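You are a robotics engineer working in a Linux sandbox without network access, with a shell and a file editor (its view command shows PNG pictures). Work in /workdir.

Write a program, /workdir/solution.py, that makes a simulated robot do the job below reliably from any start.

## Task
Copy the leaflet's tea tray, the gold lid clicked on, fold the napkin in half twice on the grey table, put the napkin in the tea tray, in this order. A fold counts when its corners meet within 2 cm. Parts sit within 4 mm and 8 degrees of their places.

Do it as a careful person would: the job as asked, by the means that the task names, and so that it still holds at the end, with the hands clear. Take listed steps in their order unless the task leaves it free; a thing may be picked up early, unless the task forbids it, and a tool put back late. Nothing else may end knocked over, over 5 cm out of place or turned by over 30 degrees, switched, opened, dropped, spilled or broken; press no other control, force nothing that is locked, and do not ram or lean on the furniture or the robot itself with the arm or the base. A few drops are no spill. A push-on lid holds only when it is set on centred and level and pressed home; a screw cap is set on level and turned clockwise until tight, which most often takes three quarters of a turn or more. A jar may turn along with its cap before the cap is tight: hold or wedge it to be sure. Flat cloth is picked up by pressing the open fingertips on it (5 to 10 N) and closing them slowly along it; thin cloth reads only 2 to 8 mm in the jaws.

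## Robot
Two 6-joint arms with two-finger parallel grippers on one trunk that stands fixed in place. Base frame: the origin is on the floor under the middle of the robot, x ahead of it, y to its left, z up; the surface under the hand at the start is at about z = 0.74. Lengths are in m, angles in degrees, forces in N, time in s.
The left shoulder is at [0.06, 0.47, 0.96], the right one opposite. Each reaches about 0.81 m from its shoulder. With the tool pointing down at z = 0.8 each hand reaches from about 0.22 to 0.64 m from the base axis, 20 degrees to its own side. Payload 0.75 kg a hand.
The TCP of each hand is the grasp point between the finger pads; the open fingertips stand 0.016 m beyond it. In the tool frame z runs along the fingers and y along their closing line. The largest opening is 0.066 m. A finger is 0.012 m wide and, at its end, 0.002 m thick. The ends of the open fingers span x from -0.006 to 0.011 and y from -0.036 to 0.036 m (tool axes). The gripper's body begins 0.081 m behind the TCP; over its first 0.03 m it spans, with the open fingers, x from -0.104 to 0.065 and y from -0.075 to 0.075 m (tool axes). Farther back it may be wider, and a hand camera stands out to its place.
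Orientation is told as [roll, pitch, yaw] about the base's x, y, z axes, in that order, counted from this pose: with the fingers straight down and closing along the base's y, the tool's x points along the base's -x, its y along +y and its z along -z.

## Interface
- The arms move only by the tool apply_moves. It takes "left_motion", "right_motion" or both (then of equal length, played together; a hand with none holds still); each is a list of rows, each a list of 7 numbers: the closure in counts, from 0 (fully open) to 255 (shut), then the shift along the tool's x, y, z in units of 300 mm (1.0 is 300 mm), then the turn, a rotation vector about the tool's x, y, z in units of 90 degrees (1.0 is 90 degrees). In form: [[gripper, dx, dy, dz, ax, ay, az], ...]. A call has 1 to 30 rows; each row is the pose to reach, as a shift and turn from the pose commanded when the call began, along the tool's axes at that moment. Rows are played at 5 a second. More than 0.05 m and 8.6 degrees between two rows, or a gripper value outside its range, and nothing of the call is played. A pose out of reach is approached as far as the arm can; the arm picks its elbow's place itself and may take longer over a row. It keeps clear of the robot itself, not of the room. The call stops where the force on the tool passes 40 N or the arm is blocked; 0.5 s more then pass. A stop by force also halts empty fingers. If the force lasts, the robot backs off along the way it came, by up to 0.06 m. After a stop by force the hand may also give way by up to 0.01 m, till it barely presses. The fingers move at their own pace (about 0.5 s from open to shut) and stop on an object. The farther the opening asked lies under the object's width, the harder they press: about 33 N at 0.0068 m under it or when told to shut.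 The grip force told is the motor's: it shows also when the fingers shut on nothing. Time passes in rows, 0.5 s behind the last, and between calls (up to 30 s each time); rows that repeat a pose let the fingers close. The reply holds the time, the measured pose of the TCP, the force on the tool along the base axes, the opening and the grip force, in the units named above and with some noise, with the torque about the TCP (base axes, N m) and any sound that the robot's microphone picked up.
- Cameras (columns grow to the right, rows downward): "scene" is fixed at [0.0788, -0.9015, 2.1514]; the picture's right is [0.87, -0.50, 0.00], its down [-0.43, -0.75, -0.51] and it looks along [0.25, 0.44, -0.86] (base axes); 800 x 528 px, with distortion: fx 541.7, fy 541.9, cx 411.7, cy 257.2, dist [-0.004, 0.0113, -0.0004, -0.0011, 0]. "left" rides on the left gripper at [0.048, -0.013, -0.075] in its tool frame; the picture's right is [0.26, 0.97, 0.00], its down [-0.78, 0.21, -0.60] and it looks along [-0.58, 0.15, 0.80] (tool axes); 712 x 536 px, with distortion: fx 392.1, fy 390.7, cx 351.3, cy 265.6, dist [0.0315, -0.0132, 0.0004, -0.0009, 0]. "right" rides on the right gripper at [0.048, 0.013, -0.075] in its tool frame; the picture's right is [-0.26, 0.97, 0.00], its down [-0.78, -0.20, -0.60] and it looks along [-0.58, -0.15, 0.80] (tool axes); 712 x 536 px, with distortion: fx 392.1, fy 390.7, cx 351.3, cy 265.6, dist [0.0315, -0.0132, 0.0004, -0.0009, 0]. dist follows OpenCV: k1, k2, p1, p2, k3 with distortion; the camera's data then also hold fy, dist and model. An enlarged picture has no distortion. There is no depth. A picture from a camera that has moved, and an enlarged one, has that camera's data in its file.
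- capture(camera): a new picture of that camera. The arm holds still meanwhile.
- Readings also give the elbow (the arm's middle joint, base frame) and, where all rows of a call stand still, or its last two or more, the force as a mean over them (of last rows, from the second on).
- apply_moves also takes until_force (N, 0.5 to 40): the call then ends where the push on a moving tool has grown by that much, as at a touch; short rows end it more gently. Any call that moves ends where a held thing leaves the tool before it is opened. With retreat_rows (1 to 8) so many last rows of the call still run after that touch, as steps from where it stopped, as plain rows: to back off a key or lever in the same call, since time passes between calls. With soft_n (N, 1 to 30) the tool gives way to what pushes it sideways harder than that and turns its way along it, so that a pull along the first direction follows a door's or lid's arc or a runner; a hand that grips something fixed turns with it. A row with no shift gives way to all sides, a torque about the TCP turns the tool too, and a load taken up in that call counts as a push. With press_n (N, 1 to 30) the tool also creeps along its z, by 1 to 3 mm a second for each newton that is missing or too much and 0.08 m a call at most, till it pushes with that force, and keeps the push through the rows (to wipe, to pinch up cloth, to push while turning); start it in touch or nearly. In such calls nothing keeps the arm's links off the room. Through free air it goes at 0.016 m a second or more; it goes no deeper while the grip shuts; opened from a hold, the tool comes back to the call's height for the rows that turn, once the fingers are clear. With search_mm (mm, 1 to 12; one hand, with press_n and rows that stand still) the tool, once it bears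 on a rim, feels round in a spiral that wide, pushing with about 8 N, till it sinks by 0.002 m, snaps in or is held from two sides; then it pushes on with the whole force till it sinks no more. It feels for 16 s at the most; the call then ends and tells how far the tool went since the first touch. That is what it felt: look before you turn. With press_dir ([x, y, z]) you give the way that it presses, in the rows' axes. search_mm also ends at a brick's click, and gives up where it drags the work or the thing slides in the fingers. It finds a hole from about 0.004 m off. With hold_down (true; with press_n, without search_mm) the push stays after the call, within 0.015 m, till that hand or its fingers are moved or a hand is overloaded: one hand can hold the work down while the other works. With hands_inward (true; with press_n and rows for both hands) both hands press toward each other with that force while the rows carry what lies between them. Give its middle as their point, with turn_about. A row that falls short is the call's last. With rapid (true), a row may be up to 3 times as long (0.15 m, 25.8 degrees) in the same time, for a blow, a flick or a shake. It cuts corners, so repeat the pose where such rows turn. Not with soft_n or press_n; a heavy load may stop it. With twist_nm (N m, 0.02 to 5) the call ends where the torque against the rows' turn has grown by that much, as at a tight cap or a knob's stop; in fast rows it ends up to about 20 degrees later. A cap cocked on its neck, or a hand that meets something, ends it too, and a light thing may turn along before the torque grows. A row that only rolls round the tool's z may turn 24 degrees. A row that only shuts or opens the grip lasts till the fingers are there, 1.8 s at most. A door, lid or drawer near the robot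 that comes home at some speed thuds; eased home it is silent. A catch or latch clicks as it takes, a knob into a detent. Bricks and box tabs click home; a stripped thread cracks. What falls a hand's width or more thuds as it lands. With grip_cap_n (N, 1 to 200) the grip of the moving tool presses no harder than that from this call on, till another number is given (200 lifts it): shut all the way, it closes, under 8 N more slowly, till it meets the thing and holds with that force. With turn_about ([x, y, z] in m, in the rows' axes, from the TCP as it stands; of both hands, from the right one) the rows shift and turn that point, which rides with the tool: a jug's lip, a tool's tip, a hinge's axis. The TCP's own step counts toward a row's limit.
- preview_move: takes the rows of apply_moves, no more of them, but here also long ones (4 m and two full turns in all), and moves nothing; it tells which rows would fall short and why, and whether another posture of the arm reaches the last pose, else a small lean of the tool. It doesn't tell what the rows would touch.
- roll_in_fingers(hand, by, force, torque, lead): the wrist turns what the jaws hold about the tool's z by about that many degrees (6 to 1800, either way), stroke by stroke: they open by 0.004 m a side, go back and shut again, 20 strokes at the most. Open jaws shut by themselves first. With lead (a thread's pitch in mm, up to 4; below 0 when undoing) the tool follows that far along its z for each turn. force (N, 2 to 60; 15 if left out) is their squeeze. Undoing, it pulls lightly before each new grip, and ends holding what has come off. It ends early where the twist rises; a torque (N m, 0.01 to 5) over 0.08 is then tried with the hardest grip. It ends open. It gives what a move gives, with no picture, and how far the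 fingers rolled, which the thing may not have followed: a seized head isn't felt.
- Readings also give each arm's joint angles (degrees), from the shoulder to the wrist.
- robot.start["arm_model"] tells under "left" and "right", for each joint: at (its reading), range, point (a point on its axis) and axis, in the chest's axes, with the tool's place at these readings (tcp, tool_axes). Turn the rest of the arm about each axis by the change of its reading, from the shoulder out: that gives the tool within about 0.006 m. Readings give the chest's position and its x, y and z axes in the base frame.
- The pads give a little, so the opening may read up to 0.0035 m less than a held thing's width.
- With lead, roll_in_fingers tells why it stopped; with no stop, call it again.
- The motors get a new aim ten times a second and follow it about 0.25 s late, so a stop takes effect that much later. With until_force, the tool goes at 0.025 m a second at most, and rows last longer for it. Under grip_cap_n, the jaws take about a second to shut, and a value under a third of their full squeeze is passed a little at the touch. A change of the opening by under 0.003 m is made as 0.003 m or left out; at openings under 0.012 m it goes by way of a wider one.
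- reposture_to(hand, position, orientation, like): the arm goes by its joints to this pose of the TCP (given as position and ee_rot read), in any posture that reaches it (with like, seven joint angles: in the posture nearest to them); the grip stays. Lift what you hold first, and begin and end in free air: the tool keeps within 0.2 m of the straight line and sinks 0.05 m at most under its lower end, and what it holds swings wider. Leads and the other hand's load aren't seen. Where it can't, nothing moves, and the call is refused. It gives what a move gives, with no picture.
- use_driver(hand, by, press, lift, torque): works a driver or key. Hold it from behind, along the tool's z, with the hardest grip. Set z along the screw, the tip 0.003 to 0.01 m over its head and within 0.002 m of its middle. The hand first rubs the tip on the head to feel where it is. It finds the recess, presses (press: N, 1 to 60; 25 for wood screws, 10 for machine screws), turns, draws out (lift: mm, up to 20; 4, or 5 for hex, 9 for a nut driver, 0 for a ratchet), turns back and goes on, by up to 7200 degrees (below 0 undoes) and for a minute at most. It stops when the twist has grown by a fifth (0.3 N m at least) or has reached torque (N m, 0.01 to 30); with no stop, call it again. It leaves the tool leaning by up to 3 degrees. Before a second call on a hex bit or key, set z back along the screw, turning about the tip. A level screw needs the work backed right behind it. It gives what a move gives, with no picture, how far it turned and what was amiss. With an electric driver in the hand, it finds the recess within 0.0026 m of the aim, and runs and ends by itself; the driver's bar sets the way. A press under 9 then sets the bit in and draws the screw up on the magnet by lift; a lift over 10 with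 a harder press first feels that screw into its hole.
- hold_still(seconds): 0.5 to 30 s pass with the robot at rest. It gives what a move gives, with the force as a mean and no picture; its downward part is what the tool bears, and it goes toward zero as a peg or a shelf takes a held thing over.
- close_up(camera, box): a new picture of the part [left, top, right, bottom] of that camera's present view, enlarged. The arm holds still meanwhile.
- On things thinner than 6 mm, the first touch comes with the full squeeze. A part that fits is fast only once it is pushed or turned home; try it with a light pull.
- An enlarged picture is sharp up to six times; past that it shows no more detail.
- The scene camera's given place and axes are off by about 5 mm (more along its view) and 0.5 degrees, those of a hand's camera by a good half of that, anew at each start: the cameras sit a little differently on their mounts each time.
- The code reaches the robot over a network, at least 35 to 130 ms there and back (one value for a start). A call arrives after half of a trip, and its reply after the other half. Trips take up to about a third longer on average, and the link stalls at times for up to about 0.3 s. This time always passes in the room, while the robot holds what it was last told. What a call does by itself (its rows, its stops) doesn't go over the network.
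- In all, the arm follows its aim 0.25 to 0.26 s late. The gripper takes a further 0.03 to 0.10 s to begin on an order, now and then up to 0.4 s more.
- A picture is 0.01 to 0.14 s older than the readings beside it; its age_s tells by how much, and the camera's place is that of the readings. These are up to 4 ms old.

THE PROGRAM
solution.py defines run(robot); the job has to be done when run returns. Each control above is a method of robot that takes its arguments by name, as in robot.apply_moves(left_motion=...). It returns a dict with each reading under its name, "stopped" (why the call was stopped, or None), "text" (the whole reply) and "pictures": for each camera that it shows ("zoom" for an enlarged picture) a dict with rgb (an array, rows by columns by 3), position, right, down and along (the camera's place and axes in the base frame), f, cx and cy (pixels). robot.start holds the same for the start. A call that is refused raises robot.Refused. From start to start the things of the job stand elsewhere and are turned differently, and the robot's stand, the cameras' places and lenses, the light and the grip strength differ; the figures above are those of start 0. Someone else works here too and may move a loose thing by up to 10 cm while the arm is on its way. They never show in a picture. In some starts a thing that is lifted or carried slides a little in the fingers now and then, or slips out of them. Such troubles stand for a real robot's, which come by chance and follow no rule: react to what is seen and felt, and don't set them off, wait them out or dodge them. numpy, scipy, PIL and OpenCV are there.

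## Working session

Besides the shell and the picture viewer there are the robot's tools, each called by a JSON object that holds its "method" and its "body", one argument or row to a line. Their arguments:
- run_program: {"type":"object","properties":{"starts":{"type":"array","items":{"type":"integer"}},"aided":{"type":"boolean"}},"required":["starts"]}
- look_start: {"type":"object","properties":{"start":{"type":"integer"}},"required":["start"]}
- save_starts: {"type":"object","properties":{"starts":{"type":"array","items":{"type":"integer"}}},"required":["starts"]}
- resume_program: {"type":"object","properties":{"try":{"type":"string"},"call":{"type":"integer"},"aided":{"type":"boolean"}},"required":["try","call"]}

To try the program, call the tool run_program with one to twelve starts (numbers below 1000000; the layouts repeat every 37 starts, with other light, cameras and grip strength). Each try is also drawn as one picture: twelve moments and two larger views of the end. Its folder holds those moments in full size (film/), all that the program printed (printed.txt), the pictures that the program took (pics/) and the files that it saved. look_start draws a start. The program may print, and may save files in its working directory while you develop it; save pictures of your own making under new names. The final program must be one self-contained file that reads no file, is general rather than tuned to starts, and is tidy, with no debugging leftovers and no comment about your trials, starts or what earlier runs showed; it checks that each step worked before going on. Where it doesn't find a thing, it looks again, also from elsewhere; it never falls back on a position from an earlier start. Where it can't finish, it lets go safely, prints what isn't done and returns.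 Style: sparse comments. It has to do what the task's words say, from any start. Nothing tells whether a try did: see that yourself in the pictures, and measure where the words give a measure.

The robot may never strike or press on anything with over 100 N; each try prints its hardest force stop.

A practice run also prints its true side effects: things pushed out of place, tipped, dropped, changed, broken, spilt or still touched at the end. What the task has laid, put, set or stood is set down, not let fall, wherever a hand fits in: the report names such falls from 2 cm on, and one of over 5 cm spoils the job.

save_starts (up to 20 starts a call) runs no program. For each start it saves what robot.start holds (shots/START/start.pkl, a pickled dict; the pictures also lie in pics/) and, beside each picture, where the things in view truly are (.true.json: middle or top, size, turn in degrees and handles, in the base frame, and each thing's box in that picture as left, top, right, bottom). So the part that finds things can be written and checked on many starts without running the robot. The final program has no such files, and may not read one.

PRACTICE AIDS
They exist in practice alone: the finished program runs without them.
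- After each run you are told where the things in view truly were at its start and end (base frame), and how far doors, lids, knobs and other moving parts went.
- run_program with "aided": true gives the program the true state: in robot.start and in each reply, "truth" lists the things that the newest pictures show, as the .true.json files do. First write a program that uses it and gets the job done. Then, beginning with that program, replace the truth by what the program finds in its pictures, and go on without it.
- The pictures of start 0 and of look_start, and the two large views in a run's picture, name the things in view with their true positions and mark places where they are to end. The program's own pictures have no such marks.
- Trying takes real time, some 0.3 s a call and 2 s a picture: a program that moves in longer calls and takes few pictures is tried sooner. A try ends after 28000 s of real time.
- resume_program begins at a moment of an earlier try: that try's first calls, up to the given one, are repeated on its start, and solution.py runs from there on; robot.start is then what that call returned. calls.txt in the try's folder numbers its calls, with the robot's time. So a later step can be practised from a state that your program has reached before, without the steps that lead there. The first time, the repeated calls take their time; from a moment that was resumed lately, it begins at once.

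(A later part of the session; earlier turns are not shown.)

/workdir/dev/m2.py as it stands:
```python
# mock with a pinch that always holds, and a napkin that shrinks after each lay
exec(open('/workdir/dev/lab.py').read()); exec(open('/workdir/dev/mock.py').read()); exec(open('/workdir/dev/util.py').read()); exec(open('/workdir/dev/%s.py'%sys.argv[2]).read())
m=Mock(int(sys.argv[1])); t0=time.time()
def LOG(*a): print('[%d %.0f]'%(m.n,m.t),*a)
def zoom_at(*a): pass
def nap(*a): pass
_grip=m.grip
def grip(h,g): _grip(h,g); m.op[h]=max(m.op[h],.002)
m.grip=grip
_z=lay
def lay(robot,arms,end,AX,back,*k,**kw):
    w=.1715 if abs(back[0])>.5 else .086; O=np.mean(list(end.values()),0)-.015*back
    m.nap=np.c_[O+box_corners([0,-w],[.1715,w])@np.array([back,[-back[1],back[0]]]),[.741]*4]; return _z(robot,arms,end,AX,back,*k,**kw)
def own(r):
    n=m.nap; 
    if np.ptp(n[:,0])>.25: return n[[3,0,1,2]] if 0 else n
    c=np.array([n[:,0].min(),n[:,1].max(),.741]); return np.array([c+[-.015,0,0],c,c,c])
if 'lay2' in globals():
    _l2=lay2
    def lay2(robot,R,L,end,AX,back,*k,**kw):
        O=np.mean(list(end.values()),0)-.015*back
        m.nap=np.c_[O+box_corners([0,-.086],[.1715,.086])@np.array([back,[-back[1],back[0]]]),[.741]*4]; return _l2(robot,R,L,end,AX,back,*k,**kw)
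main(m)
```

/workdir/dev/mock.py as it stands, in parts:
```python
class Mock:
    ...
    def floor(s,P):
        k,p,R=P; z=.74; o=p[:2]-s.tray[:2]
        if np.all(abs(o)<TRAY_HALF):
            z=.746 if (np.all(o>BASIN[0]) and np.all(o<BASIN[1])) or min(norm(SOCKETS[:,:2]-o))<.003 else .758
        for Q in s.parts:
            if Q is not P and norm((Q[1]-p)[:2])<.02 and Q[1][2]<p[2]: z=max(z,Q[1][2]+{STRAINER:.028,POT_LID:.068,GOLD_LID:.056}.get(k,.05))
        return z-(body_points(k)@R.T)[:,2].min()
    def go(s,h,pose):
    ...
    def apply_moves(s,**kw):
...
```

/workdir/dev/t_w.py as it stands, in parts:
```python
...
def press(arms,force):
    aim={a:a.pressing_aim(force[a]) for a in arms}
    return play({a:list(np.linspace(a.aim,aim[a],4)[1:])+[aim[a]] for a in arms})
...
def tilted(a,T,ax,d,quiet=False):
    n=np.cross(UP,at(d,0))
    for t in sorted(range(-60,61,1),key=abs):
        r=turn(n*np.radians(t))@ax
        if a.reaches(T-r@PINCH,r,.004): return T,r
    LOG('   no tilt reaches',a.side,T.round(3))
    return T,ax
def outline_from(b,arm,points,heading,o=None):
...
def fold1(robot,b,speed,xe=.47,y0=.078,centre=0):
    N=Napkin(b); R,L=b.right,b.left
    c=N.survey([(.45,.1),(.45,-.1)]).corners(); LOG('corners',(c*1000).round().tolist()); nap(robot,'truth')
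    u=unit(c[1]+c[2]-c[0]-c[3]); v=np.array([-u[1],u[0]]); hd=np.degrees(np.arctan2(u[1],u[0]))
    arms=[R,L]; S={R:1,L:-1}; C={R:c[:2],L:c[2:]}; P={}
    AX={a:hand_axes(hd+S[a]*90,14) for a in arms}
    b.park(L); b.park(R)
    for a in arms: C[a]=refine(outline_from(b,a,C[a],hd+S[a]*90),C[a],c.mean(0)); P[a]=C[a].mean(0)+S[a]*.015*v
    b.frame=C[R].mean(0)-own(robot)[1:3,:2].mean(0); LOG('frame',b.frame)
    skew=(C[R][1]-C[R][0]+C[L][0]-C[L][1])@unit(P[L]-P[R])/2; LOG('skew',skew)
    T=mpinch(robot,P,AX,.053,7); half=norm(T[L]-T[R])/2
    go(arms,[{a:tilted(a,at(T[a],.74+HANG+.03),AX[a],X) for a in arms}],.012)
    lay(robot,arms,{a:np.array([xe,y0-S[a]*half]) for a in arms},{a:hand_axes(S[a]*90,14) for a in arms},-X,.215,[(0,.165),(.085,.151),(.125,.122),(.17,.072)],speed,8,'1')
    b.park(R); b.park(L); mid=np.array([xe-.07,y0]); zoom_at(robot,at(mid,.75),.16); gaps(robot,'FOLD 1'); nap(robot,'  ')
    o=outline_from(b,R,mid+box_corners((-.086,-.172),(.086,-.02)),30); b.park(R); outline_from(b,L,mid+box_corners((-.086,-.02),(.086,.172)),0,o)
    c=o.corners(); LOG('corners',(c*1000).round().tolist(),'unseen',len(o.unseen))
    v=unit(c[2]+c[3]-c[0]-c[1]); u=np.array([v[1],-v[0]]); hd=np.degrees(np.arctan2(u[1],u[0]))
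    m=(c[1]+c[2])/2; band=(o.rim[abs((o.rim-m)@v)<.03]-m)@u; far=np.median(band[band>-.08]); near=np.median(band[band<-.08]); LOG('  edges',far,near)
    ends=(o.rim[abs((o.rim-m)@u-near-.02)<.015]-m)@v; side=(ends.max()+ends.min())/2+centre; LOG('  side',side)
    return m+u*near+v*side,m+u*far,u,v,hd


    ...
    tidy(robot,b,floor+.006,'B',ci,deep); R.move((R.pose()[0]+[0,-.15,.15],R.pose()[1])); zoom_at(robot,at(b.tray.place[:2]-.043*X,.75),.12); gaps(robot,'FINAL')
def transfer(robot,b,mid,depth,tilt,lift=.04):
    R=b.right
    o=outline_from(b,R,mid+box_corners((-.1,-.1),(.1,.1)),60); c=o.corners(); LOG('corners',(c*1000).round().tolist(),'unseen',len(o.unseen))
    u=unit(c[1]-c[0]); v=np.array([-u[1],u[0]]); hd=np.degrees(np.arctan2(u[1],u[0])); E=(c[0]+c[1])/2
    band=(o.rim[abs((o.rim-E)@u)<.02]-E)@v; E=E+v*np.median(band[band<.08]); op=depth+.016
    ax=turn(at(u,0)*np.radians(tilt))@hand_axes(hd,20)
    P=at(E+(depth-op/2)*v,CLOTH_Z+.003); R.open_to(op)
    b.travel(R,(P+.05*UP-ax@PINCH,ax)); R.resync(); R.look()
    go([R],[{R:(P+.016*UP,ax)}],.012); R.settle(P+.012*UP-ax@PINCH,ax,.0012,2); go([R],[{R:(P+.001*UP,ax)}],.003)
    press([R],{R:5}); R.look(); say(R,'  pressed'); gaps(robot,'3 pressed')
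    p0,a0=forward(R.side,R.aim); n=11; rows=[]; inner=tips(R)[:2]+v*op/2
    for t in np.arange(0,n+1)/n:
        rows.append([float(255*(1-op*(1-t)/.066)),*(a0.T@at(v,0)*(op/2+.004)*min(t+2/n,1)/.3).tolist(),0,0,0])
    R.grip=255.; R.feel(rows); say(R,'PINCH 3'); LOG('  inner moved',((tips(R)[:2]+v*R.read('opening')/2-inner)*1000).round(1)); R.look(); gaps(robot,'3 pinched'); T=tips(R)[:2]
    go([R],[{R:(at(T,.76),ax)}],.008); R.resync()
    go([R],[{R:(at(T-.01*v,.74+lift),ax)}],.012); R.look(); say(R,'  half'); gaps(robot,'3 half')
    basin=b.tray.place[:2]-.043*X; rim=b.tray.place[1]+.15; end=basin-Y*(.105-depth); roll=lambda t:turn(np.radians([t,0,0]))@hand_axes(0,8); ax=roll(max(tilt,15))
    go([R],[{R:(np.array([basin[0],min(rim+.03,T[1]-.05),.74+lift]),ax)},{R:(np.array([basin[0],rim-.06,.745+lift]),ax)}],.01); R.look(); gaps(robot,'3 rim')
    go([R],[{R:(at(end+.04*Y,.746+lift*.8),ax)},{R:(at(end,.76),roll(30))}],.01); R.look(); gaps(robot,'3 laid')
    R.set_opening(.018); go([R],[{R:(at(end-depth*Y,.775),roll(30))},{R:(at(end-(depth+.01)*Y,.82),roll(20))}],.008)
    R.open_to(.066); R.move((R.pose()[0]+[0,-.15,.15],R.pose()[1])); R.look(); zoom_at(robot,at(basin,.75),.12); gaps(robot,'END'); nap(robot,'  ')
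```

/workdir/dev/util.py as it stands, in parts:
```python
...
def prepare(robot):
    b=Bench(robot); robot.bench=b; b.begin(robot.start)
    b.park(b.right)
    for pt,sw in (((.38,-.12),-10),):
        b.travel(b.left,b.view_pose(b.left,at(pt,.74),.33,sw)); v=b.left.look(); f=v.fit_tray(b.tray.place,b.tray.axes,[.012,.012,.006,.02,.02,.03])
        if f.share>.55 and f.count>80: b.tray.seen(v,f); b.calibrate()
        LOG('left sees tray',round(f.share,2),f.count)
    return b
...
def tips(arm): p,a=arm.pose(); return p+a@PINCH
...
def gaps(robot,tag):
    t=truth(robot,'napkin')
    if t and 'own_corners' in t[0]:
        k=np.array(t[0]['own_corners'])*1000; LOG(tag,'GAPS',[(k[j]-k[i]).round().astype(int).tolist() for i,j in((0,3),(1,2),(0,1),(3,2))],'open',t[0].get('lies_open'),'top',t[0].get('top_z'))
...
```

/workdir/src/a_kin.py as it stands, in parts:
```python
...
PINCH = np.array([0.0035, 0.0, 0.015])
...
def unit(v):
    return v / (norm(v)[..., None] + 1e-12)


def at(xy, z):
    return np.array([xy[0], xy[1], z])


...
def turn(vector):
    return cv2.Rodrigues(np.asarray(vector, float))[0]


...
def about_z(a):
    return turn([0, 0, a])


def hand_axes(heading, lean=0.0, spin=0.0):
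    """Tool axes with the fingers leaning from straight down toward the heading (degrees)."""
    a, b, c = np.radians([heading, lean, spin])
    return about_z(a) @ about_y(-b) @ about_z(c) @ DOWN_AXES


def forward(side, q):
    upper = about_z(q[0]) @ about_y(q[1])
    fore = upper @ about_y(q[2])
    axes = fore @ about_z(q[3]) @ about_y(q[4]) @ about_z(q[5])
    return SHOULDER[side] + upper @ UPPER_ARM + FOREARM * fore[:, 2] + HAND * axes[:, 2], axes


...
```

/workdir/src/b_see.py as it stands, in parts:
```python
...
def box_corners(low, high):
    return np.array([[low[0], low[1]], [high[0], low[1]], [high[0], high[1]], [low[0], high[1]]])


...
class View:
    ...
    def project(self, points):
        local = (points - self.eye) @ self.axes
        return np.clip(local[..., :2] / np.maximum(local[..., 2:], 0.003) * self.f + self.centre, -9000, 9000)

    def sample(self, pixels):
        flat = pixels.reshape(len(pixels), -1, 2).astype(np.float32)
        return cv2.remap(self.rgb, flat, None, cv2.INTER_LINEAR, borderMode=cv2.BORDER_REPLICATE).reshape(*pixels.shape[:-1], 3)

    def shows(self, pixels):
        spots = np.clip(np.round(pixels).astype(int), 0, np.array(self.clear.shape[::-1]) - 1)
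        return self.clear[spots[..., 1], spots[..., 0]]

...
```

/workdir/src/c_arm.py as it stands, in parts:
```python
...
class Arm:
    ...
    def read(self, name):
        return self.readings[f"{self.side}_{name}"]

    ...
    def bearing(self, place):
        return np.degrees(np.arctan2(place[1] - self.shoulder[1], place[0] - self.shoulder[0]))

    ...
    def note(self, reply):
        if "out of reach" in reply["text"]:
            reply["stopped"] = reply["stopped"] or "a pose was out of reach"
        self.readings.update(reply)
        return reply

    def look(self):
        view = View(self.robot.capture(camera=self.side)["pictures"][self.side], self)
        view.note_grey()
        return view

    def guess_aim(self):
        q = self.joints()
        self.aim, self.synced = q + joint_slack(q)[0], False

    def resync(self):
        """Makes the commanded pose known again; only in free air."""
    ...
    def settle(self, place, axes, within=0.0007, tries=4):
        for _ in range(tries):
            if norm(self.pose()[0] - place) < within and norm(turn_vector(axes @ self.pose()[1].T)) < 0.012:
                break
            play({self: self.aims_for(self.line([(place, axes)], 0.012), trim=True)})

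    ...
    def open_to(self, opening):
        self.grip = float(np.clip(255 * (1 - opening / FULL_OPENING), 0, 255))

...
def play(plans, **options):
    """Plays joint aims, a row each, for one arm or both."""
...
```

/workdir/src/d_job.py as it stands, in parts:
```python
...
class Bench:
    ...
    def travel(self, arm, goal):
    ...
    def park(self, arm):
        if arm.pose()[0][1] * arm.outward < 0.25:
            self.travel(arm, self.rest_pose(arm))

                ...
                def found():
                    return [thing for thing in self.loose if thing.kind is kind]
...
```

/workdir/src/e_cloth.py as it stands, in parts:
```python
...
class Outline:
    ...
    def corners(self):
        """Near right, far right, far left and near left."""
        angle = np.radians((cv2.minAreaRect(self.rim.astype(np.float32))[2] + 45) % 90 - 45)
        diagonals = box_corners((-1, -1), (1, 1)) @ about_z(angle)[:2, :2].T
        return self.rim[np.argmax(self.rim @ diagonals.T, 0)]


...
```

```bash
cd /workdir; python - <<'E'
s=open('dev/t_w.py').read()
head=s[:s.index("    o=outline_from(b,R,mid+box_corners((-.086,-.172)")]
new=head+'''    return mid
def rot2(v,deg): return about_z(np.radians(deg))[:2,:2]@v
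def spin(robot,b,c0,d0,c1,angle,radius,floor,deep=.005):
    R,L=b.right,b.left; arms=[R,L]; S={R:1,L:-1}; a0=np.degrees(np.arctan2(d0[1],d0[0]))
    def pose(t,dz):
        out={}
        for a in arms:
            P=at(c0+t*(c1-c0)-S[a]*radius*rot2(d0,t*angle),floor[a]+dz); h=S[a]*70+.35*(a0+t*angle-90)
            out[a]=tilted(a,P,hand_axes(h,24),rot2(X,a.bearing(P)))
        return out
    for a in (L,R):
        a.open_to(0); P,ax=pose(0,.035)[a]; b.travel(a,(P-ax@PINCH,ax)); a.resync()
    go(arms,[pose(0,.008)],.012); go(arms,[pose(0,-deep)],.004)
    LOG('  spin z',[round((tips(a)[2]-floor[a])*1000,1) for a in arms])
    go(arms,[pose(t,-deep) for t in np.arange(1,17)/16],.016)
    LOG('  spin end',[((tips(a)-pose(1,0)[a][0])*1000).round().tolist() for a in arms])
    go(arms,[{a:(at(tips(a),floor[a]+.035),a.pose()[1]) for a in arms}],.008)
    for a in arms: a.open_to(.066)
    go(arms,[{a:(tips(a)+[0,-S[a]*.06,.03],a.pose()[1]) for a in arms}],.025)
def edge_at(view,P,out,span=.008,reach=.02,z=.741):
    """how far beyond P the cloth ends, along out"""
    side=np.array([-out[1],out[0]]); ts=np.arange(-reach,reach,.0004)
    pts=P+np.linspace(-span,span,9)[:,None,None]*side+ts[:,None]*out; px=view.project(np.dstack([pts,np.full(pts.shape[:2],z)]))
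    c=np.log((view.sample(px)+5)/(view.arm.grey+5)); tone=c[...,0]-c[...,2]; ok=view.shows(px); found=[]
    for t,k in zip(tone,ok):
        i=np.flatnonzero((t[:-1]>.5)&(t[1:]<=.5)&k[:-1]&k[1:])
        if len(i): found.append(ts[i[-1]]+.0002)
    return np.median(found) if len(found)>2 else None
def abpinch(robot,E,AX,d,op,e,force,z):
    arms=list(E); P={a:E[a]+d*(e[a]+op/2+.001) for a in arms}
    for a in arms: a.open_to(op)
    go(arms,[{a:(at(P[a],z[a]+.025),AX[a]) for a in arms}],.015)
    for a in arms:
        v=a.look(); off=edge_at(v,E[a],-d,z=z[a]-.001); LOG('  edge',a.side,off and round(off*1000,1))
        if off is not None: E[a]=E[a]-d*off; P[a]=P[a]-d*off
    go(arms,[{a:(at(P[a],z[a]+.009),AX[a]) for a in arms}],.012)
    for a in arms: a.settle(at(P[a],z[a]+.006)-AX[a]@PINCH,AX[a],.001,2)
    go(arms,[{a:(at(P[a],z[a]),AX[a]) for a in arms}],.003)
    press(arms,force); B={}
    for a in arms:
        v=a.look(); t=tips(a); B[a]=t[:2]+d*a.read('opening')/2
        LOG('  pressed',a.side,'A at',round(((t[:2]-E[a])@d-a.read('opening')/2-.001)*1000,1),'z',round((t[2]-z[a])*1000,1),'roll %.1f'%np.degrees(a.pose()[1][2,1]*np.sign(a.pose()[1][:2,1]@d)))
    for _ in range(3):
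        w0=max(a.read('opening') for a in arms); n=2+int(w0/.006)
        rows={a.side+'_motion':[[float(255*(1-w0*(1-t)/.066)),*(forward(a.side,a.aim)[1].T@at(d,0)*(w0/2+.003)*min(t+2/n,1)/.3).tolist(),0,0,0] for t in np.arange(n+1)/n] for a in arms}
        r=arms[0].note(robot.apply_moves(**rows))
        for a in arms: a.guess_aim(); a.open_to(min(x.read('opening') for x in arms))
        if not r['stopped']: break
        press(arms,force)
    for a in arms: a.open_to(0); LOG('  shut',a.side,'B moved',((tips(a)[:2]+d*a.read('opening')/2-B[a])*1000).round(),'op',a.read('opening'))
    arms[1].look(); gaps(robot,'2 pinched'); T={a:tips(a)[:2] for a in arms}
    go(arms,[{a:(at(T[a]+.004*d,z[a]+.015),AX[a]) for a in arms}],.006)
    for a in arms: a.resync()
    return B
def main(robot):
    b=prepare(robot); R,L=b.right,b.left; arms=[R,L]; S={R:1,L:-1}
    rng=np.random.default_rng(int(abs(robot.start['pictures'].get('scene',{'position':[.1]})['position'][0])*1e4)+10)
    op=rng.choice([.034,.058,.058]); e=rng.choice([.002,.0045]); F=rng.choice([7,11]); side=rng.choice([.017,.028]); sweep=rng.choice([0,.025]); roll=rng.choice([0,1.5])
    LOG('VARIANT op',op,'e',e,'F',F,'side',side,'sweep',sweep,'roll',roll)
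    mid=fold1(robot,b,.04,xe=.48); floor={a:a.floor+.001 for a in arms}; c=np.array([.435,.05])
    spin(robot,b,mid,Y,c,-90,.10,floor); b.park(R); b.park(L); zoom_at(robot,at(c,.75),.16); gaps(robot,'SPUN'); nap(robot,'  ')
    o=outline_from(b,R,c+box_corners((-.18,-.09),(.18,.0)),90); b.park(R); outline_from(b,L,c+box_corners((-.18,0),(.18,.09)),-90,o)
    k=o.corners(); LOG('corners',(k*1000).round().tolist(),'unseen',len(o.unseen))
    d=unit(k[1]+k[2]-k[0]-k[3]); n=np.array([-d[1],d[0]]); hd=np.degrees(np.arctan2(d[1],d[0])); w=unit(k[3]-k[0])
    E={R:k[0]+w*.016,L:k[3]-w*side}; AX={a:turn(-at(n,0)*np.radians(roll))@hand_axes(hd+S[a]*90,22) for a in arms}
    for a in (L,R): a.open_to(op); b.travel(a,(at(E[a]+d*op/2,.79)-AX[a]@PINCH,AX[a])); a.resync()
    B=abpinch(robot,E,AX,d,op,{R:e,L:e},{R:9,L:F},floor); hem={a:(B[a]-E[a])@d for a in arms}
    G={R:k[1]+n*.016-d*hem[R],L:k[2]-n*side-d*(hem[L]+.0)}
    def pose(t,z): return {a:tilted(a,at(B[a]+t*(G[a]-B[a]),floor[a]+z),AX[a],d) for a in arms}
    go(arms,[pose(.2,.05),pose(.5,.08)],.015); L.look(); zoom_at(robot,at(c,.78),.16); gaps(robot,'2 mid'); t=tips(L); LOG('  rel',[((x-t)*1000).round().tolist() for x in own(robot)[1:3]],[a.read('opening') for a in arms])
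    go(arms,[pose(.8,.055),pose(.97,.025),pose(1,.012)],.015); L.look(); gaps(robot,'2 laid')
    for a in arms: a.open_to(.02 if sweep else .066)
    play({a:[a.aim] for a in arms}); L.look()
    go(arms,[pose(1+sweep/.21,.022),pose(1+sweep/.21,.06)],.008); L.look()
    for a in arms: a.open_to(.066); a.resync()
    go(arms,[{a:(tips(a)+[0,-S[a]*.06,.02],a.pose()[1]) for a in arms}],.025)
    b.park(R); b.park(L); c=c+d*.086; zoom_at(robot,at(c,.75),.11); gaps(robot,'FOLD 2'); nap(robot,'  ')
    mid=np.array([b.tray.place[0]-.043,.04]); spin(robot,b,c,d,mid,90-hd,.062,{a:floor[a]+.002 for a in arms})
    b.park(R); b.park(L); zoom_at(robot,at(mid,.75),.11); gaps(robot,'SPUN 2')
    transfer(robot,b,mid,.04,2)
'''
open('dev/t_x.py','w').write(new+s[s.index('def transfer('):])
m=open('dev/m2.py').read()
m=m.replace("main(m)","""if 'spin' in globals():
    _sp=spin
    def spin(robot,b,c0,d0,c1,angle,*k,**kw):
        _sp(robot,b,c0,d0,c1,angle,*k,**kw); h=.1715 if angle<0 else .086
        m.nap=np.c_[c1+box_corners([-h,-.086],[h,.086]),[.741]*4]
main(m)""")
open('dev/m2.py','w').write(m)
E
python dev/m2.py 49 t_x 2>&1 | tail -n +17 | cut -c1-170
```

```text
[41 88]   laid right tips [480.0, -83.0, 753.0] open 0.002 F [0, 0, 0] roll 8.0
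[49 114]   spin z [np.float64(2.0), np.float64(1.8)]
[50 123]   spin end [[-0.0, -2.0, 2.0], [2.0, -1.0, 2.0]]
[54 138]   view right (0.25, 45, np.float64(0.0))
[57 145]   view left (0.2, -45, np.float64(0.0))
[59 148] corners [[264.0, -36.0], [602.0, -34.0], [604.0, 134.0], [282.0, 112.0]] unseen 268
[63 157]   edge right 4.2
[64 157]   edge left 18.2
[70 167]   pressed right A at -3.2 z 2.0 roll 0.4
[71 167]   pressed left A at -3.8 z 1.8 roll 0.2
[72 173]   shut right B moved [-1. -4.] op 0.002
[72 173]   shut left B moved [-3.  4.] op 0.002
[76 185]   rel [[174.0, -134.0, -79.0], [174.0, 38.0, -79.0]] [0.002, 0.002]
[89 222]   spin z [np.float64(-0.4), np.float64(0.5)]
[90 232]   spin end [[1.0, 1.0, 0.0], [2.0, -1.0, -0.0]]
[94 245]   view right (0.42, 45, np.float64(0.020470457622542605))
[96 249] corners [[310.0, -46.0], [480.0, -44.0], [478.0, 126.0], [308.0, 126.0]] unseen 0
[103 260]   pressed right tips [393.0, -38.0, 742.0] open 0.056 F [0, 0, 0] roll 1.1
[104 263] PINCH 3 right tips [392.0, -12.0, 741.0] open 0.002 F [0, 0, 0] roll 0.3
[104 263]   inner moved [-0.6 -1.4]
[108 267]   half right tips [392.0, -22.0, 780.0] open 0.002 F [0, 0, 0] roll 2.0
```

```bash
cd /workdir && ls dev src && wc -l src/*.py && cat dev/t_x.py
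```

```text
dev:
base0.py
cl.py
cloth0.py
data.py
e1.py
e10.py
e11.py
e12.py
e13.py
e14.py
e15.py
e2.pkl
e2.py
e3.py
e4.pkl
e4.py
e5.py
e6.pkl
e6.py
e7.py
e8.py
e9.pkl
e9.py
fg.py
fg2.py
fg3.py
fit0.pkl
fit0.py
fr.py
fr2.py
fr3.py
g.sh
kin.py
lab.py
leaf.py
m.jpg
m1.jpg
m1.py
m2.jpg
m2.py
m3.jpg
mk.sh
mock.py
mont.py
n001.jpg
n002.jpg
n003.jpg
n004.jpg
n005.jpg
n006.jpg
n007.jpg
n008.jpg
n009.jpg
n010.jpg
n011.jpg
n012.jpg
n013.jpg
n014.jpg
n015.jpg
n016.jpg
n017.jpg
n018.jpg
n019.jpg
n020.jpg
n021.jpg
n022.jpg
n023.jpg
n024.jpg
n025.jpg
n026.jpg
n027.jpg
n028.jpg
n029.jpg
n030.jpg
n031.jpg
n032.jpg
n033.jpg
n034.jpg
n035.jpg
n036.jpg
n037.jpg
n038.jpg
ov0.jpg
ov1.jpg
ov2.jpg
ov3.jpg
ov4.jpg
ov5.jpg
ov6.jpg
overview.py
overview.txt
pk.py
prof.py
q.py
rec.py
stats.py
t_cl.py
t_ctl.py
t_data.py
t_e.py
t_fold.py
t_m.py
t_m1.py
t_mid.py
t_n.py
t_p.py
t_pinch.py
t_q.py
t_r.py
t_s.py
t_t.py
t_tray.py
t_u.py
t_v.py
t_w.py
t_x.py
t_z.py
tx.py
util.py
v0.py
zs.py

src:
a_kin.py
b_see.py
c_arm.py
d_job.py
e_cloth.py
  111 src/a_kin.py
  380 src/b_see.py
  188 src/c_arm.py
  415 src/d_job.py
   82 src/e_cloth.py
 1176 total
HANG=.157
X=np.array([1.,0]); Y=np.array([0,1.])
def st(a,tag,P): LOG(tag,a.side,'off',((tips(a)-P)*1000).round(1),'roll %.1f'%np.degrees(a.pose()[1][2,1]),'op',a.read('opening'),a.read('wrist_force'))
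def press(arms,force):
    aim={a:a.pressing_aim(force[a]) for a in arms}
    return play({a:list(np.linspace(a.aim,aim[a],4)[1:])+[aim[a]] for a in arms})
def shut(robot,arms,op,force,shift=None,step=.0052):
    for _ in range(5):
        press(arms,force); w0=max(a.read('opening') for a in arms)
        ws=np.r_[np.linspace(w0,.014,2+int(max(w0-.014,0)/step))[1:] if w0>.018 else [],0]
        rows={a.side+'_motion':[[float(255*(1-w/.066)),*(np.zeros(3) if shift is None else forward(a.side,a.aim)[1].T@shift*(w0-w)/2/.3).tolist(),0,0,0] for w in ws] for a in arms}
        r=arms[0].note(robot.apply_moves(**rows))
        if not r['stopped']: break
        for a in arms: a.guess_aim(); a.open_to(min(x.read('opening') for x in arms))
    for a in arms:
        a.open_to(0)
        if shift is not None: p,ax=forward(a.side,a.aim); a.aim=inverse(a.side,p+shift*w0/2,ax)
def mpinch(robot,P,AX,op,force,z=CLOTH_Z,shift=None,step=.0052):
    arms=list(P)
    for a in arms: a.open_to(op)
    go(arms,[{a:(at(P[a],z+.03),AX[a]) for a in arms},{a:(at(P[a],z+.009),AX[a]) for a in arms}],.015)
    for a in arms: a.settle(at(P[a],z+.007)-AX[a]@PINCH,AX[a],.0012,2)
    go(arms,[{a:(at(P[a],CLOTH_Z+.002),AX[a]) for a in arms}],.003)
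    shut(robot,arms,op,force if isinstance(force,dict) else {a:force for a in arms},shift,step)
    for a in arms: st(a,'PINCH',at(P[a],CLOTH_Z)); a.floor=tips(a)[2]-.001-.005*abs(AX[a][2,0])
    arms[0].look(); nap(robot,'  pinched'); gaps(robot,'  pinched')
    T={a:tips(a)[:2] for a in arms}
    go(arms,[{a:(at(T[a],CLOTH_Z+.02),AX[a]) for a in arms}],.006)
    for a in arms: a.resync()
    return T

def lay(robot,arms,end,AX,back,L,prof,speed,tilt,tag,sweep=.024):
    n=np.cross(at(back,0),UP); prof=np.array(prof+[(L,.014+.004*(tag=='2'))])
    def one(a,s,z,t=0): return tilted(a,at(end[a]+(L-s)*back,a.floor+z),turn(n*np.radians(t))@AX[a],back,True)
    def pose(s,z,t=0): return {a:one(a,s,z,t) for a in arms}
    go(arms,[pose(0,prof[0,1]+.02),pose(0,prof[0,1])],.012)
    if tag=='2':
        zoom_at(robot,at(end[arms[0]]+.15*back+.07*X,.82),.13); gaps(robot,tag+' hang'); nap(robot,'  ')
    else: arms[0].look(); nap(robot,'  1 hang')
    for a in arms: say(a,'  hang')
    run=np.r_[0,np.cumsum(norm(np.diff(prof,axis=0)))]; k=int(np.ceil((run[-1]-.012)/speed))
    d=np.r_[np.linspace(0,run[-1]-.012,k+1)[1:],run[-1]-.003,run[-1]]
    ps=[pose(np.interp(x,run,prof[:,0]),np.interp(x,run,prof[:,1]),tilt*max(2*x/run[-1]-1,0)) for x in d]
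    aims={a:a.aims_for([a.drawn_in(p[a][0]-p[a][1]@PINCH,p[a][1]) for p in ps]) for a in arms}
    t0=arms[0].readings['time']
    r=arms[0].note(robot.apply_moves(**{a.side+'_motion':[a.row_for(q) for q in aims[a]] for a in arms},rapid=True))
    LOG('  lay rows',len(ps),'time',round(r['time']-t0,2))
    for a in arms:
        a.aim=aims[a][-1]
        if r['stopped']: a.guess_aim()
    for a in arms[:1+(tag=='2')]: a.look(); say(a,'  laid')
    gaps(robot,tag+' laid')
    for a in arms: a.open_to(.018)
    play({a:[a.aim] for a in arms})
    go(arms,[pose(L+sweep,.018+.006*(tag=='2'),tilt),pose(L+sweep+.004,.04)],.008)
    for a in arms: a.open_to(.066); a.resync()
def tilted(a,T,ax,d,quiet=False):
    n=np.cross(UP,at(d,0))
    for t in sorted(range(-60,61,1),key=abs):
        r=turn(n*np.radians(t))@ax
        if a.reaches(T-r@PINCH,r,.004): return T,r
    LOG('   no tilt reaches',a.side,T.round(3))
    return T,ax
def outline_from(b,arm,points,heading,o=None):
    pts=np.c_[points,[CLOTH_Z]*len(points)]; mid=pts.mean(0); view=arm.view; best=None
    room=cv2.distanceTransform(view.clear.astype(np.uint8),cv2.DIST_L2,3)
    for distance in (.16,.2,.25,.3,.36,.42):
        for sw in range(-120,121,15):
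            pose=b.view_pose(arm,mid,distance,sw)
            if not pose: continue
            eye,axes=compose(pose,arm.camera); local=(pts-eye)@axes
            spots=np.clip(local[:,:2]/np.maximum(local[:,2:],.01)*view.f+view.centre,0,np.array(room.shape[::-1])-1).astype(int)
            margin=(room[spots[:,1],spots[:,0]]*norm(local)/view.f).min()
            cost=max(.025-margin,0)*200+(norm(local)/unit(eye-pts)[:,2]).max()*5+abs(arm.bearing(mid)+sw-heading)/150
            if best is None or cost<best[0]: best=cost,pose,distance,sw,margin
    LOG('  view',arm.side,best[2:])
    arm.open_to(.066); b.travel(arm,best[1]); arm.resync(); o=o or Outline(b); o.add(arm.look()); return o
def refine(o,cs,mid):
    out=[]
    for c in cs:
        near=o.rim[norm(o.rim-c)<.04]; f=near[np.argmax(near@(c-mid))] if len(near) else None
        if f is not None and len(o.unseen) and np.any(norm(o.unseen-f)<.008): f=None
        LOG('  corner',None if f is None else ((f-c)*1000).round()); out.append(c if f is None else f)
    return np.array(out)


def fold1(robot,b,speed,xe=.47,y0=.078,centre=0):
    N=Napkin(b); R,L=b.right,b.left
    c=N.survey([(.45,.1),(.45,-.1)]).corners(); LOG('corners',(c*1000).round().tolist()); nap(robot,'truth')
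    u=unit(c[1]+c[2]-c[0]-c[3]); v=np.array([-u[1],u[0]]); hd=np.degrees(np.arctan2(u[1],u[0]))
    arms=[R,L]; S={R:1,L:-1}; C={R:c[:2],L:c[2:]}; P={}
    AX={a:hand_axes(hd+S[a]*90,14) for a in arms}
    b.park(L); b.park(R)
    for a in arms: C[a]=refine(outline_from(b,a,C[a],hd+S[a]*90),C[a],c.mean(0)); P[a]=C[a].mean(0)+S[a]*.015*v
    b.frame=C[R].mean(0)-own(robot)[1:3,:2].mean(0); LOG('frame',b.frame)
    skew=(C[R][1]-C[R][0]+C[L][0]-C[L][1])@unit(P[L]-P[R])/2; LOG('skew',skew)
    T=mpinch(robot,P,AX,.053,7); half=norm(T[L]-T[R])/2
    go(arms,[{a:tilted(a,at(T[a],.74+HANG+.03),AX[a],X) for a in arms}],.012)
    lay(robot,arms,{a:np.array([xe,y0-S[a]*half]) for a in arms},{a:hand_axes(S[a]*90,14) for a in arms},-X,.215,[(0,.165),(.085,.151),(.125,.122),(.17,.072)],speed,8,'1')
    b.park(R); b.park(L); mid=np.array([xe-.07,y0]); zoom_at(robot,at(mid,.75),.16); gaps(robot,'FOLD 1'); nap(robot,'  ')
    return mid
def rot2(v,deg): return about_z(np.radians(deg))[:2,:2]@v
def spin(robot,b,c0,d0,c1,angle,radius,floor,deep=.005):
    R,L=b.right,b.left; arms=[R,L]; S={R:1,L:-1}; a0=np.degrees(np.arctan2(d0[1],d0[0]))
    def pose(t,dz):
        out={}
        for a in arms:
            P=at(c0+t*(c1-c0)-S[a]*radius*rot2(d0,t*angle),floor[a]+dz); h=S[a]*70+.35*(a0+t*angle-90)
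            out[a]=tilted(a,P,hand_axes(h,24),rot2(X,a.bearing(P)))
        return out
    for a in (L,R):
        a.open_to(0); P,ax=pose(0,.035)[a]; b.travel(a,(P-ax@PINCH,ax)); a.resync()
    go(arms,[pose(0,.008)],.012); go(arms,[pose(0,-deep)],.004)
    LOG('  spin z',[round((tips(a)[2]-floor[a])*1000,1) for a in arms])
    go(arms,[pose(t,-deep) for t in np.arange(1,17)/16],.016)
    LOG('  spin end',[((tips(a)-pose(1,0)[a][0])*1000).round().tolist() for a in arms])
    go(arms,[{a:(at(tips(a),floor[a]+.035),a.pose()[1]) for a in arms}],.008)
    for a in arms: a.open_to(.066)
    go(arms,[{a:(tips(a)+[0,-S[a]*.06,.03],a.pose()[1]) for a in arms}],.025)
def edge_at(view,P,out,span=.008,reach=.02,z=.741):
    """how far beyond P the cloth ends, along out"""
    side=np.array([-out[1],out[0]]); ts=np.arange(-reach,reach,.0004)
    pts=P+np.linspace(-span,span,9)[:,None,None]*side+ts[:,None]*out; px=view.project(np.dstack([pts,np.full(pts.shape[:2],z)]))
    c=np.log((view.sample(px)+5)/(view.arm.grey+5)); tone=c[...,0]-c[...,2]; ok=view.shows(px); found=[]
    for t,k in zip(tone,ok):
        i=np.flatnonzero((t[:-1]>.5)&(t[1:]<=.5)&k[:-1]&k[1:])
        if len(i): found.append(ts[i[-1]]+.0002)
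    return np.median(found) if len(found)>2 else None
def abpinch(robot,E,AX,d,op,e,force,z):
    arms=list(E); P={a:E[a]+d*(e[a]+op/2+.001) for a in arms}
    for a in arms: a.open_to(op)
    go(arms,[{a:(at(P[a],z[a]+.025),AX[a]) for a in arms}],.015)
    for a in arms:
        v=a.look(); off=edge_at(v,E[a],-d,z=z[a]-.001); LOG('  edge',a.side,off and round(off*1000,1))
        if off is not None: E[a]=E[a]-d*off; P[a]=P[a]-d*off
    go(arms,[{a:(at(P[a],z[a]+.009),AX[a]) for a in arms}],.012)
    for a in arms: a.settle(at(P[a],z[a]+.006)-AX[a]@PINCH,AX[a],.001,2)
    go(arms,[{a:(at(P[a],z[a]),AX[a]) for a in arms}],.003)
    press(arms,force); B={}
    for a in arms:
        v=a.look(); t=tips(a); B[a]=t[:2]+d*a.read('opening')/2
        LOG('  pressed',a.side,'A at',round(((t[:2]-E[a])@d-a.read('opening')/2-.001)*1000,1),'z',round((t[2]-z[a])*1000,1),'roll %.1f'%np.degrees(a.pose()[1][2,1]*np.sign(a.pose()[1][:2,1]@d)))
    for _ in range(3):
        w0=max(a.read('opening') for a in arms); n=2+int(w0/.006)
        rows={a.side+'_motion':[[float(255*(1-w0*(1-t)/.066)),*(forward(a.side,a.aim)[1].T@at(d,0)*(w0/2+.003)*min(t+2/n,1)/.3).tolist(),0,0,0] for t in np.arange(n+1)/n] for a in arms}
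        r=arms[0].note(robot.apply_moves(**rows))
        for a in arms: a.guess_aim(); a.open_to(min(x.read('opening') for x in arms))
        if not r['stopped']: break
        press(arms,force)
    for a in arms: a.open_to(0); LOG('  shut',a.side,'B moved',((tips(a)[:2]+d*a.read('opening')/2-B[a])*1000).round(),'op',a.read('opening'))
    arms[1].look(); gaps(robot,'2 pinched'); T={a:tips(a)[:2] for a in arms}
    go(arms,[{a:(at(T[a]+.004*d,z[a]+.015),AX[a]) for a in arms}],.006)
    for a in arms: a.resync()
    return B
def main(robot):
    b=prepare(robot); R,L=b.right,b.left; arms=[R,L]; S={R:1,L:-1}
    rng=np.random.default_rng(int(abs(robot.start['pictures'].get('scene',{'position':[.1]})['position'][0])*1e4)+10)
    op=rng.choice([.034,.058,.058]); e=rng.choice([.002,.0045]); F=rng.choice([7,11]); side=rng.choice([.017,.028]); sweep=rng.choice([0,.025]); roll=rng.choice([0,1.5])
    LOG('VARIANT op',op,'e',e,'F',F,'side',side,'sweep',sweep,'roll',roll)
    mid=fold1(robot,b,.04,xe=.48); floor={a:a.floor+.001 for a in arms}; c=np.array([.435,.05])
    spin(robot,b,mid,Y,c,-90,.10,floor); b.park(R); b.park(L); zoom_at(robot,at(c,.75),.16); gaps(robot,'SPUN'); nap(robot,'  ')
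    o=outline_from(b,R,c+box_corners((-.18,-.09),(.18,.0)),90); b.park(R); outline_from(b,L,c+box_corners((-.18,0),(.18,.09)),-90,o)
    k=o.corners(); LOG('corners',(k*1000).round().tolist(),'unseen',len(o.unseen))
    d=unit(k[1]+k[2]-k[0]-k[3]); n=np.array([-d[1],d[0]]); hd=np.degrees(np.arctan2(d[1],d[0])); w=unit(k[3]-k[0])
    E={R:k[0]+w*.016,L:k[3]-w*side}; AX={a:turn(-at(n,0)*np.radians(roll))@hand_axes(hd+S[a]*90,22) for a in arms}
    for a in (L,R): a.open_to(op); b.travel(a,(at(E[a]+d*op/2,.79)-AX[a]@PINCH,AX[a])); a.resync()
    B=abpinch(robot,E,AX,d,op,{R:e,L:e},{R:9,L:F},floor); hem={a:(B[a]-E[a])@d for a in arms}
    G={R:k[1]+n*.016-d*hem[R],L:k[2]-n*side-d*(hem[L]+.0)}
    def pose(t,z): return {a:tilted(a,at(B[a]+t*(G[a]-B[a]),floor[a]+z),AX[a],d) for a in arms}
    go(arms,[pose(.2,.05),pose(.5,.08)],.015); L.look(); zoom_at(robot,at(c,.78),.16); gaps(robot,'2 mid'); t=tips(L); LOG('  rel',[((x-t)*1000).round().tolist() for x in own(robot)[1:3]],[a.read('opening') for a in arms])
    go(arms,[pose(.8,.055),pose(.97,.025),pose(1,.012)],.015); L.look(); gaps(robot,'2 laid')
    for a in arms: a.open_to(.02 if sweep else .066)
    play({a:[a.aim] for a in arms}); L.look()
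    go(arms,[pose(1+sweep/.21,.022),pose(1+sweep/.21,.06)],.008); L.look()
    for a in arms: a.open_to(.066); a.resync()
    go(arms,[{a:(tips(a)+[0,-S[a]*.06,.02],a.pose()[1]) for a in arms}],.025)
    b.park(R); b.park(L); c=c+d*.086; zoom_at(robot,at(c,.75),.11); gaps(robot,'FOLD 2'); nap(robot,'  ')
    mid=np.array([b.tray.place[0]-.043,.04]); spin(robot,b,c,d,mid,90-hd,.062,{a:floor[a]+.002 for a in arms})
    b.park(R); b.park(L); zoom_at(robot,at(mid,.75),.11); gaps(robot,'SPUN 2')
    transfer(robot,b,mid,.04,2)
def transfer(robot,b,mid,depth,tilt,lift=.04):
    R=b.right
    o=outline_from(b,R,mid+box_corners((-.1,-.1),(.1,.1)),60); c=o.corners(); LOG('corners',(c*1000).round().tolist(),'unseen',len(o.unseen))
    u=unit(c[1]-c[0]); v=np.array([-u[1],u[0]]); hd=np.degrees(np.arctan2(u[1],u[0])); E=(c[0]+c[1])/2
    band=(o.rim[abs((o.rim-E)@u)<.02]-E)@v; E=E+v*np.median(band[band<.08]); op=depth+.016
    ax=turn(at(u,0)*np.radians(tilt))@hand_axes(hd,20)
    P=at(E+(depth-op/2)*v,CLOTH_Z+.003); R.open_to(op)
    b.travel(R,(P+.05*UP-ax@PINCH,ax)); R.resync(); R.look()
    go([R],[{R:(P+.016*UP,ax)}],.012); R.settle(P+.012*UP-ax@PINCH,ax,.0012,2); go([R],[{R:(P+.001*UP,ax)}],.003)
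    press([R],{R:5}); R.look(); say(R,'  pressed'); gaps(robot,'3 pressed')
    p0,a0=forward(R.side,R.aim); n=11; rows=[]; inner=tips(R)[:2]+v*op/2
    for t in np.arange(0,n+1)/n:
        rows.append([float(255*(1-op*(1-t)/.066)),*(a0.T@at(v,0)*(op/2+.004)*min(t+2/n,1)/.3).tolist(),0,0,0])
    R.grip=255.; R.feel(rows); say(R,'PINCH 3'); LOG('  inner moved',((tips(R)[:2]+v*R.read('opening')/2-inner)*1000).round(1)); R.look(); gaps(robot,'3 pinched'); T=tips(R)[:2]
    go([R],[{R:(at(T,.76),ax)}],.008); R.resync()
    go([R],[{R:(at(T-.01*v,.74+lift),ax)}],.012); R.look(); say(R,'  half'); gaps(robot,'3 half')
    basin=b.tray.place[:2]-.043*X; rim=b.tray.place[1]+.15; end=basin-Y*(.105-depth); roll=lambda t:turn(np.radians([t,0,0]))@hand_axes(0,8); ax=roll(max(tilt,15))
    go([R],[{R:(np.array([basin[0],min(rim+.03,T[1]-.05),.74+lift]),ax)},{R:(np.array([basin[0],rim-.06,.745+lift]),ax)}],.01); R.look(); gaps(robot,'3 rim')
    go([R],[{R:(at(end+.04*Y,.746+lift*.8),ax)},{R:(at(end,.76),roll(30))}],.01); R.look(); gaps(robot,'3 laid')
    R.set_opening(.018); go([R],[{R:(at(end-depth*Y,.775),roll(30))},{R:(at(end-(depth+.01)*Y,.82),roll(20))}],.008)
    R.open_to(.066); R.move((R.pose()[0]+[0,-.15,.15],R.pose()[1])); R.look(); zoom_at(robot,at(basin,.75),.12); gaps(robot,'END'); nap(robot,'  ')
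```

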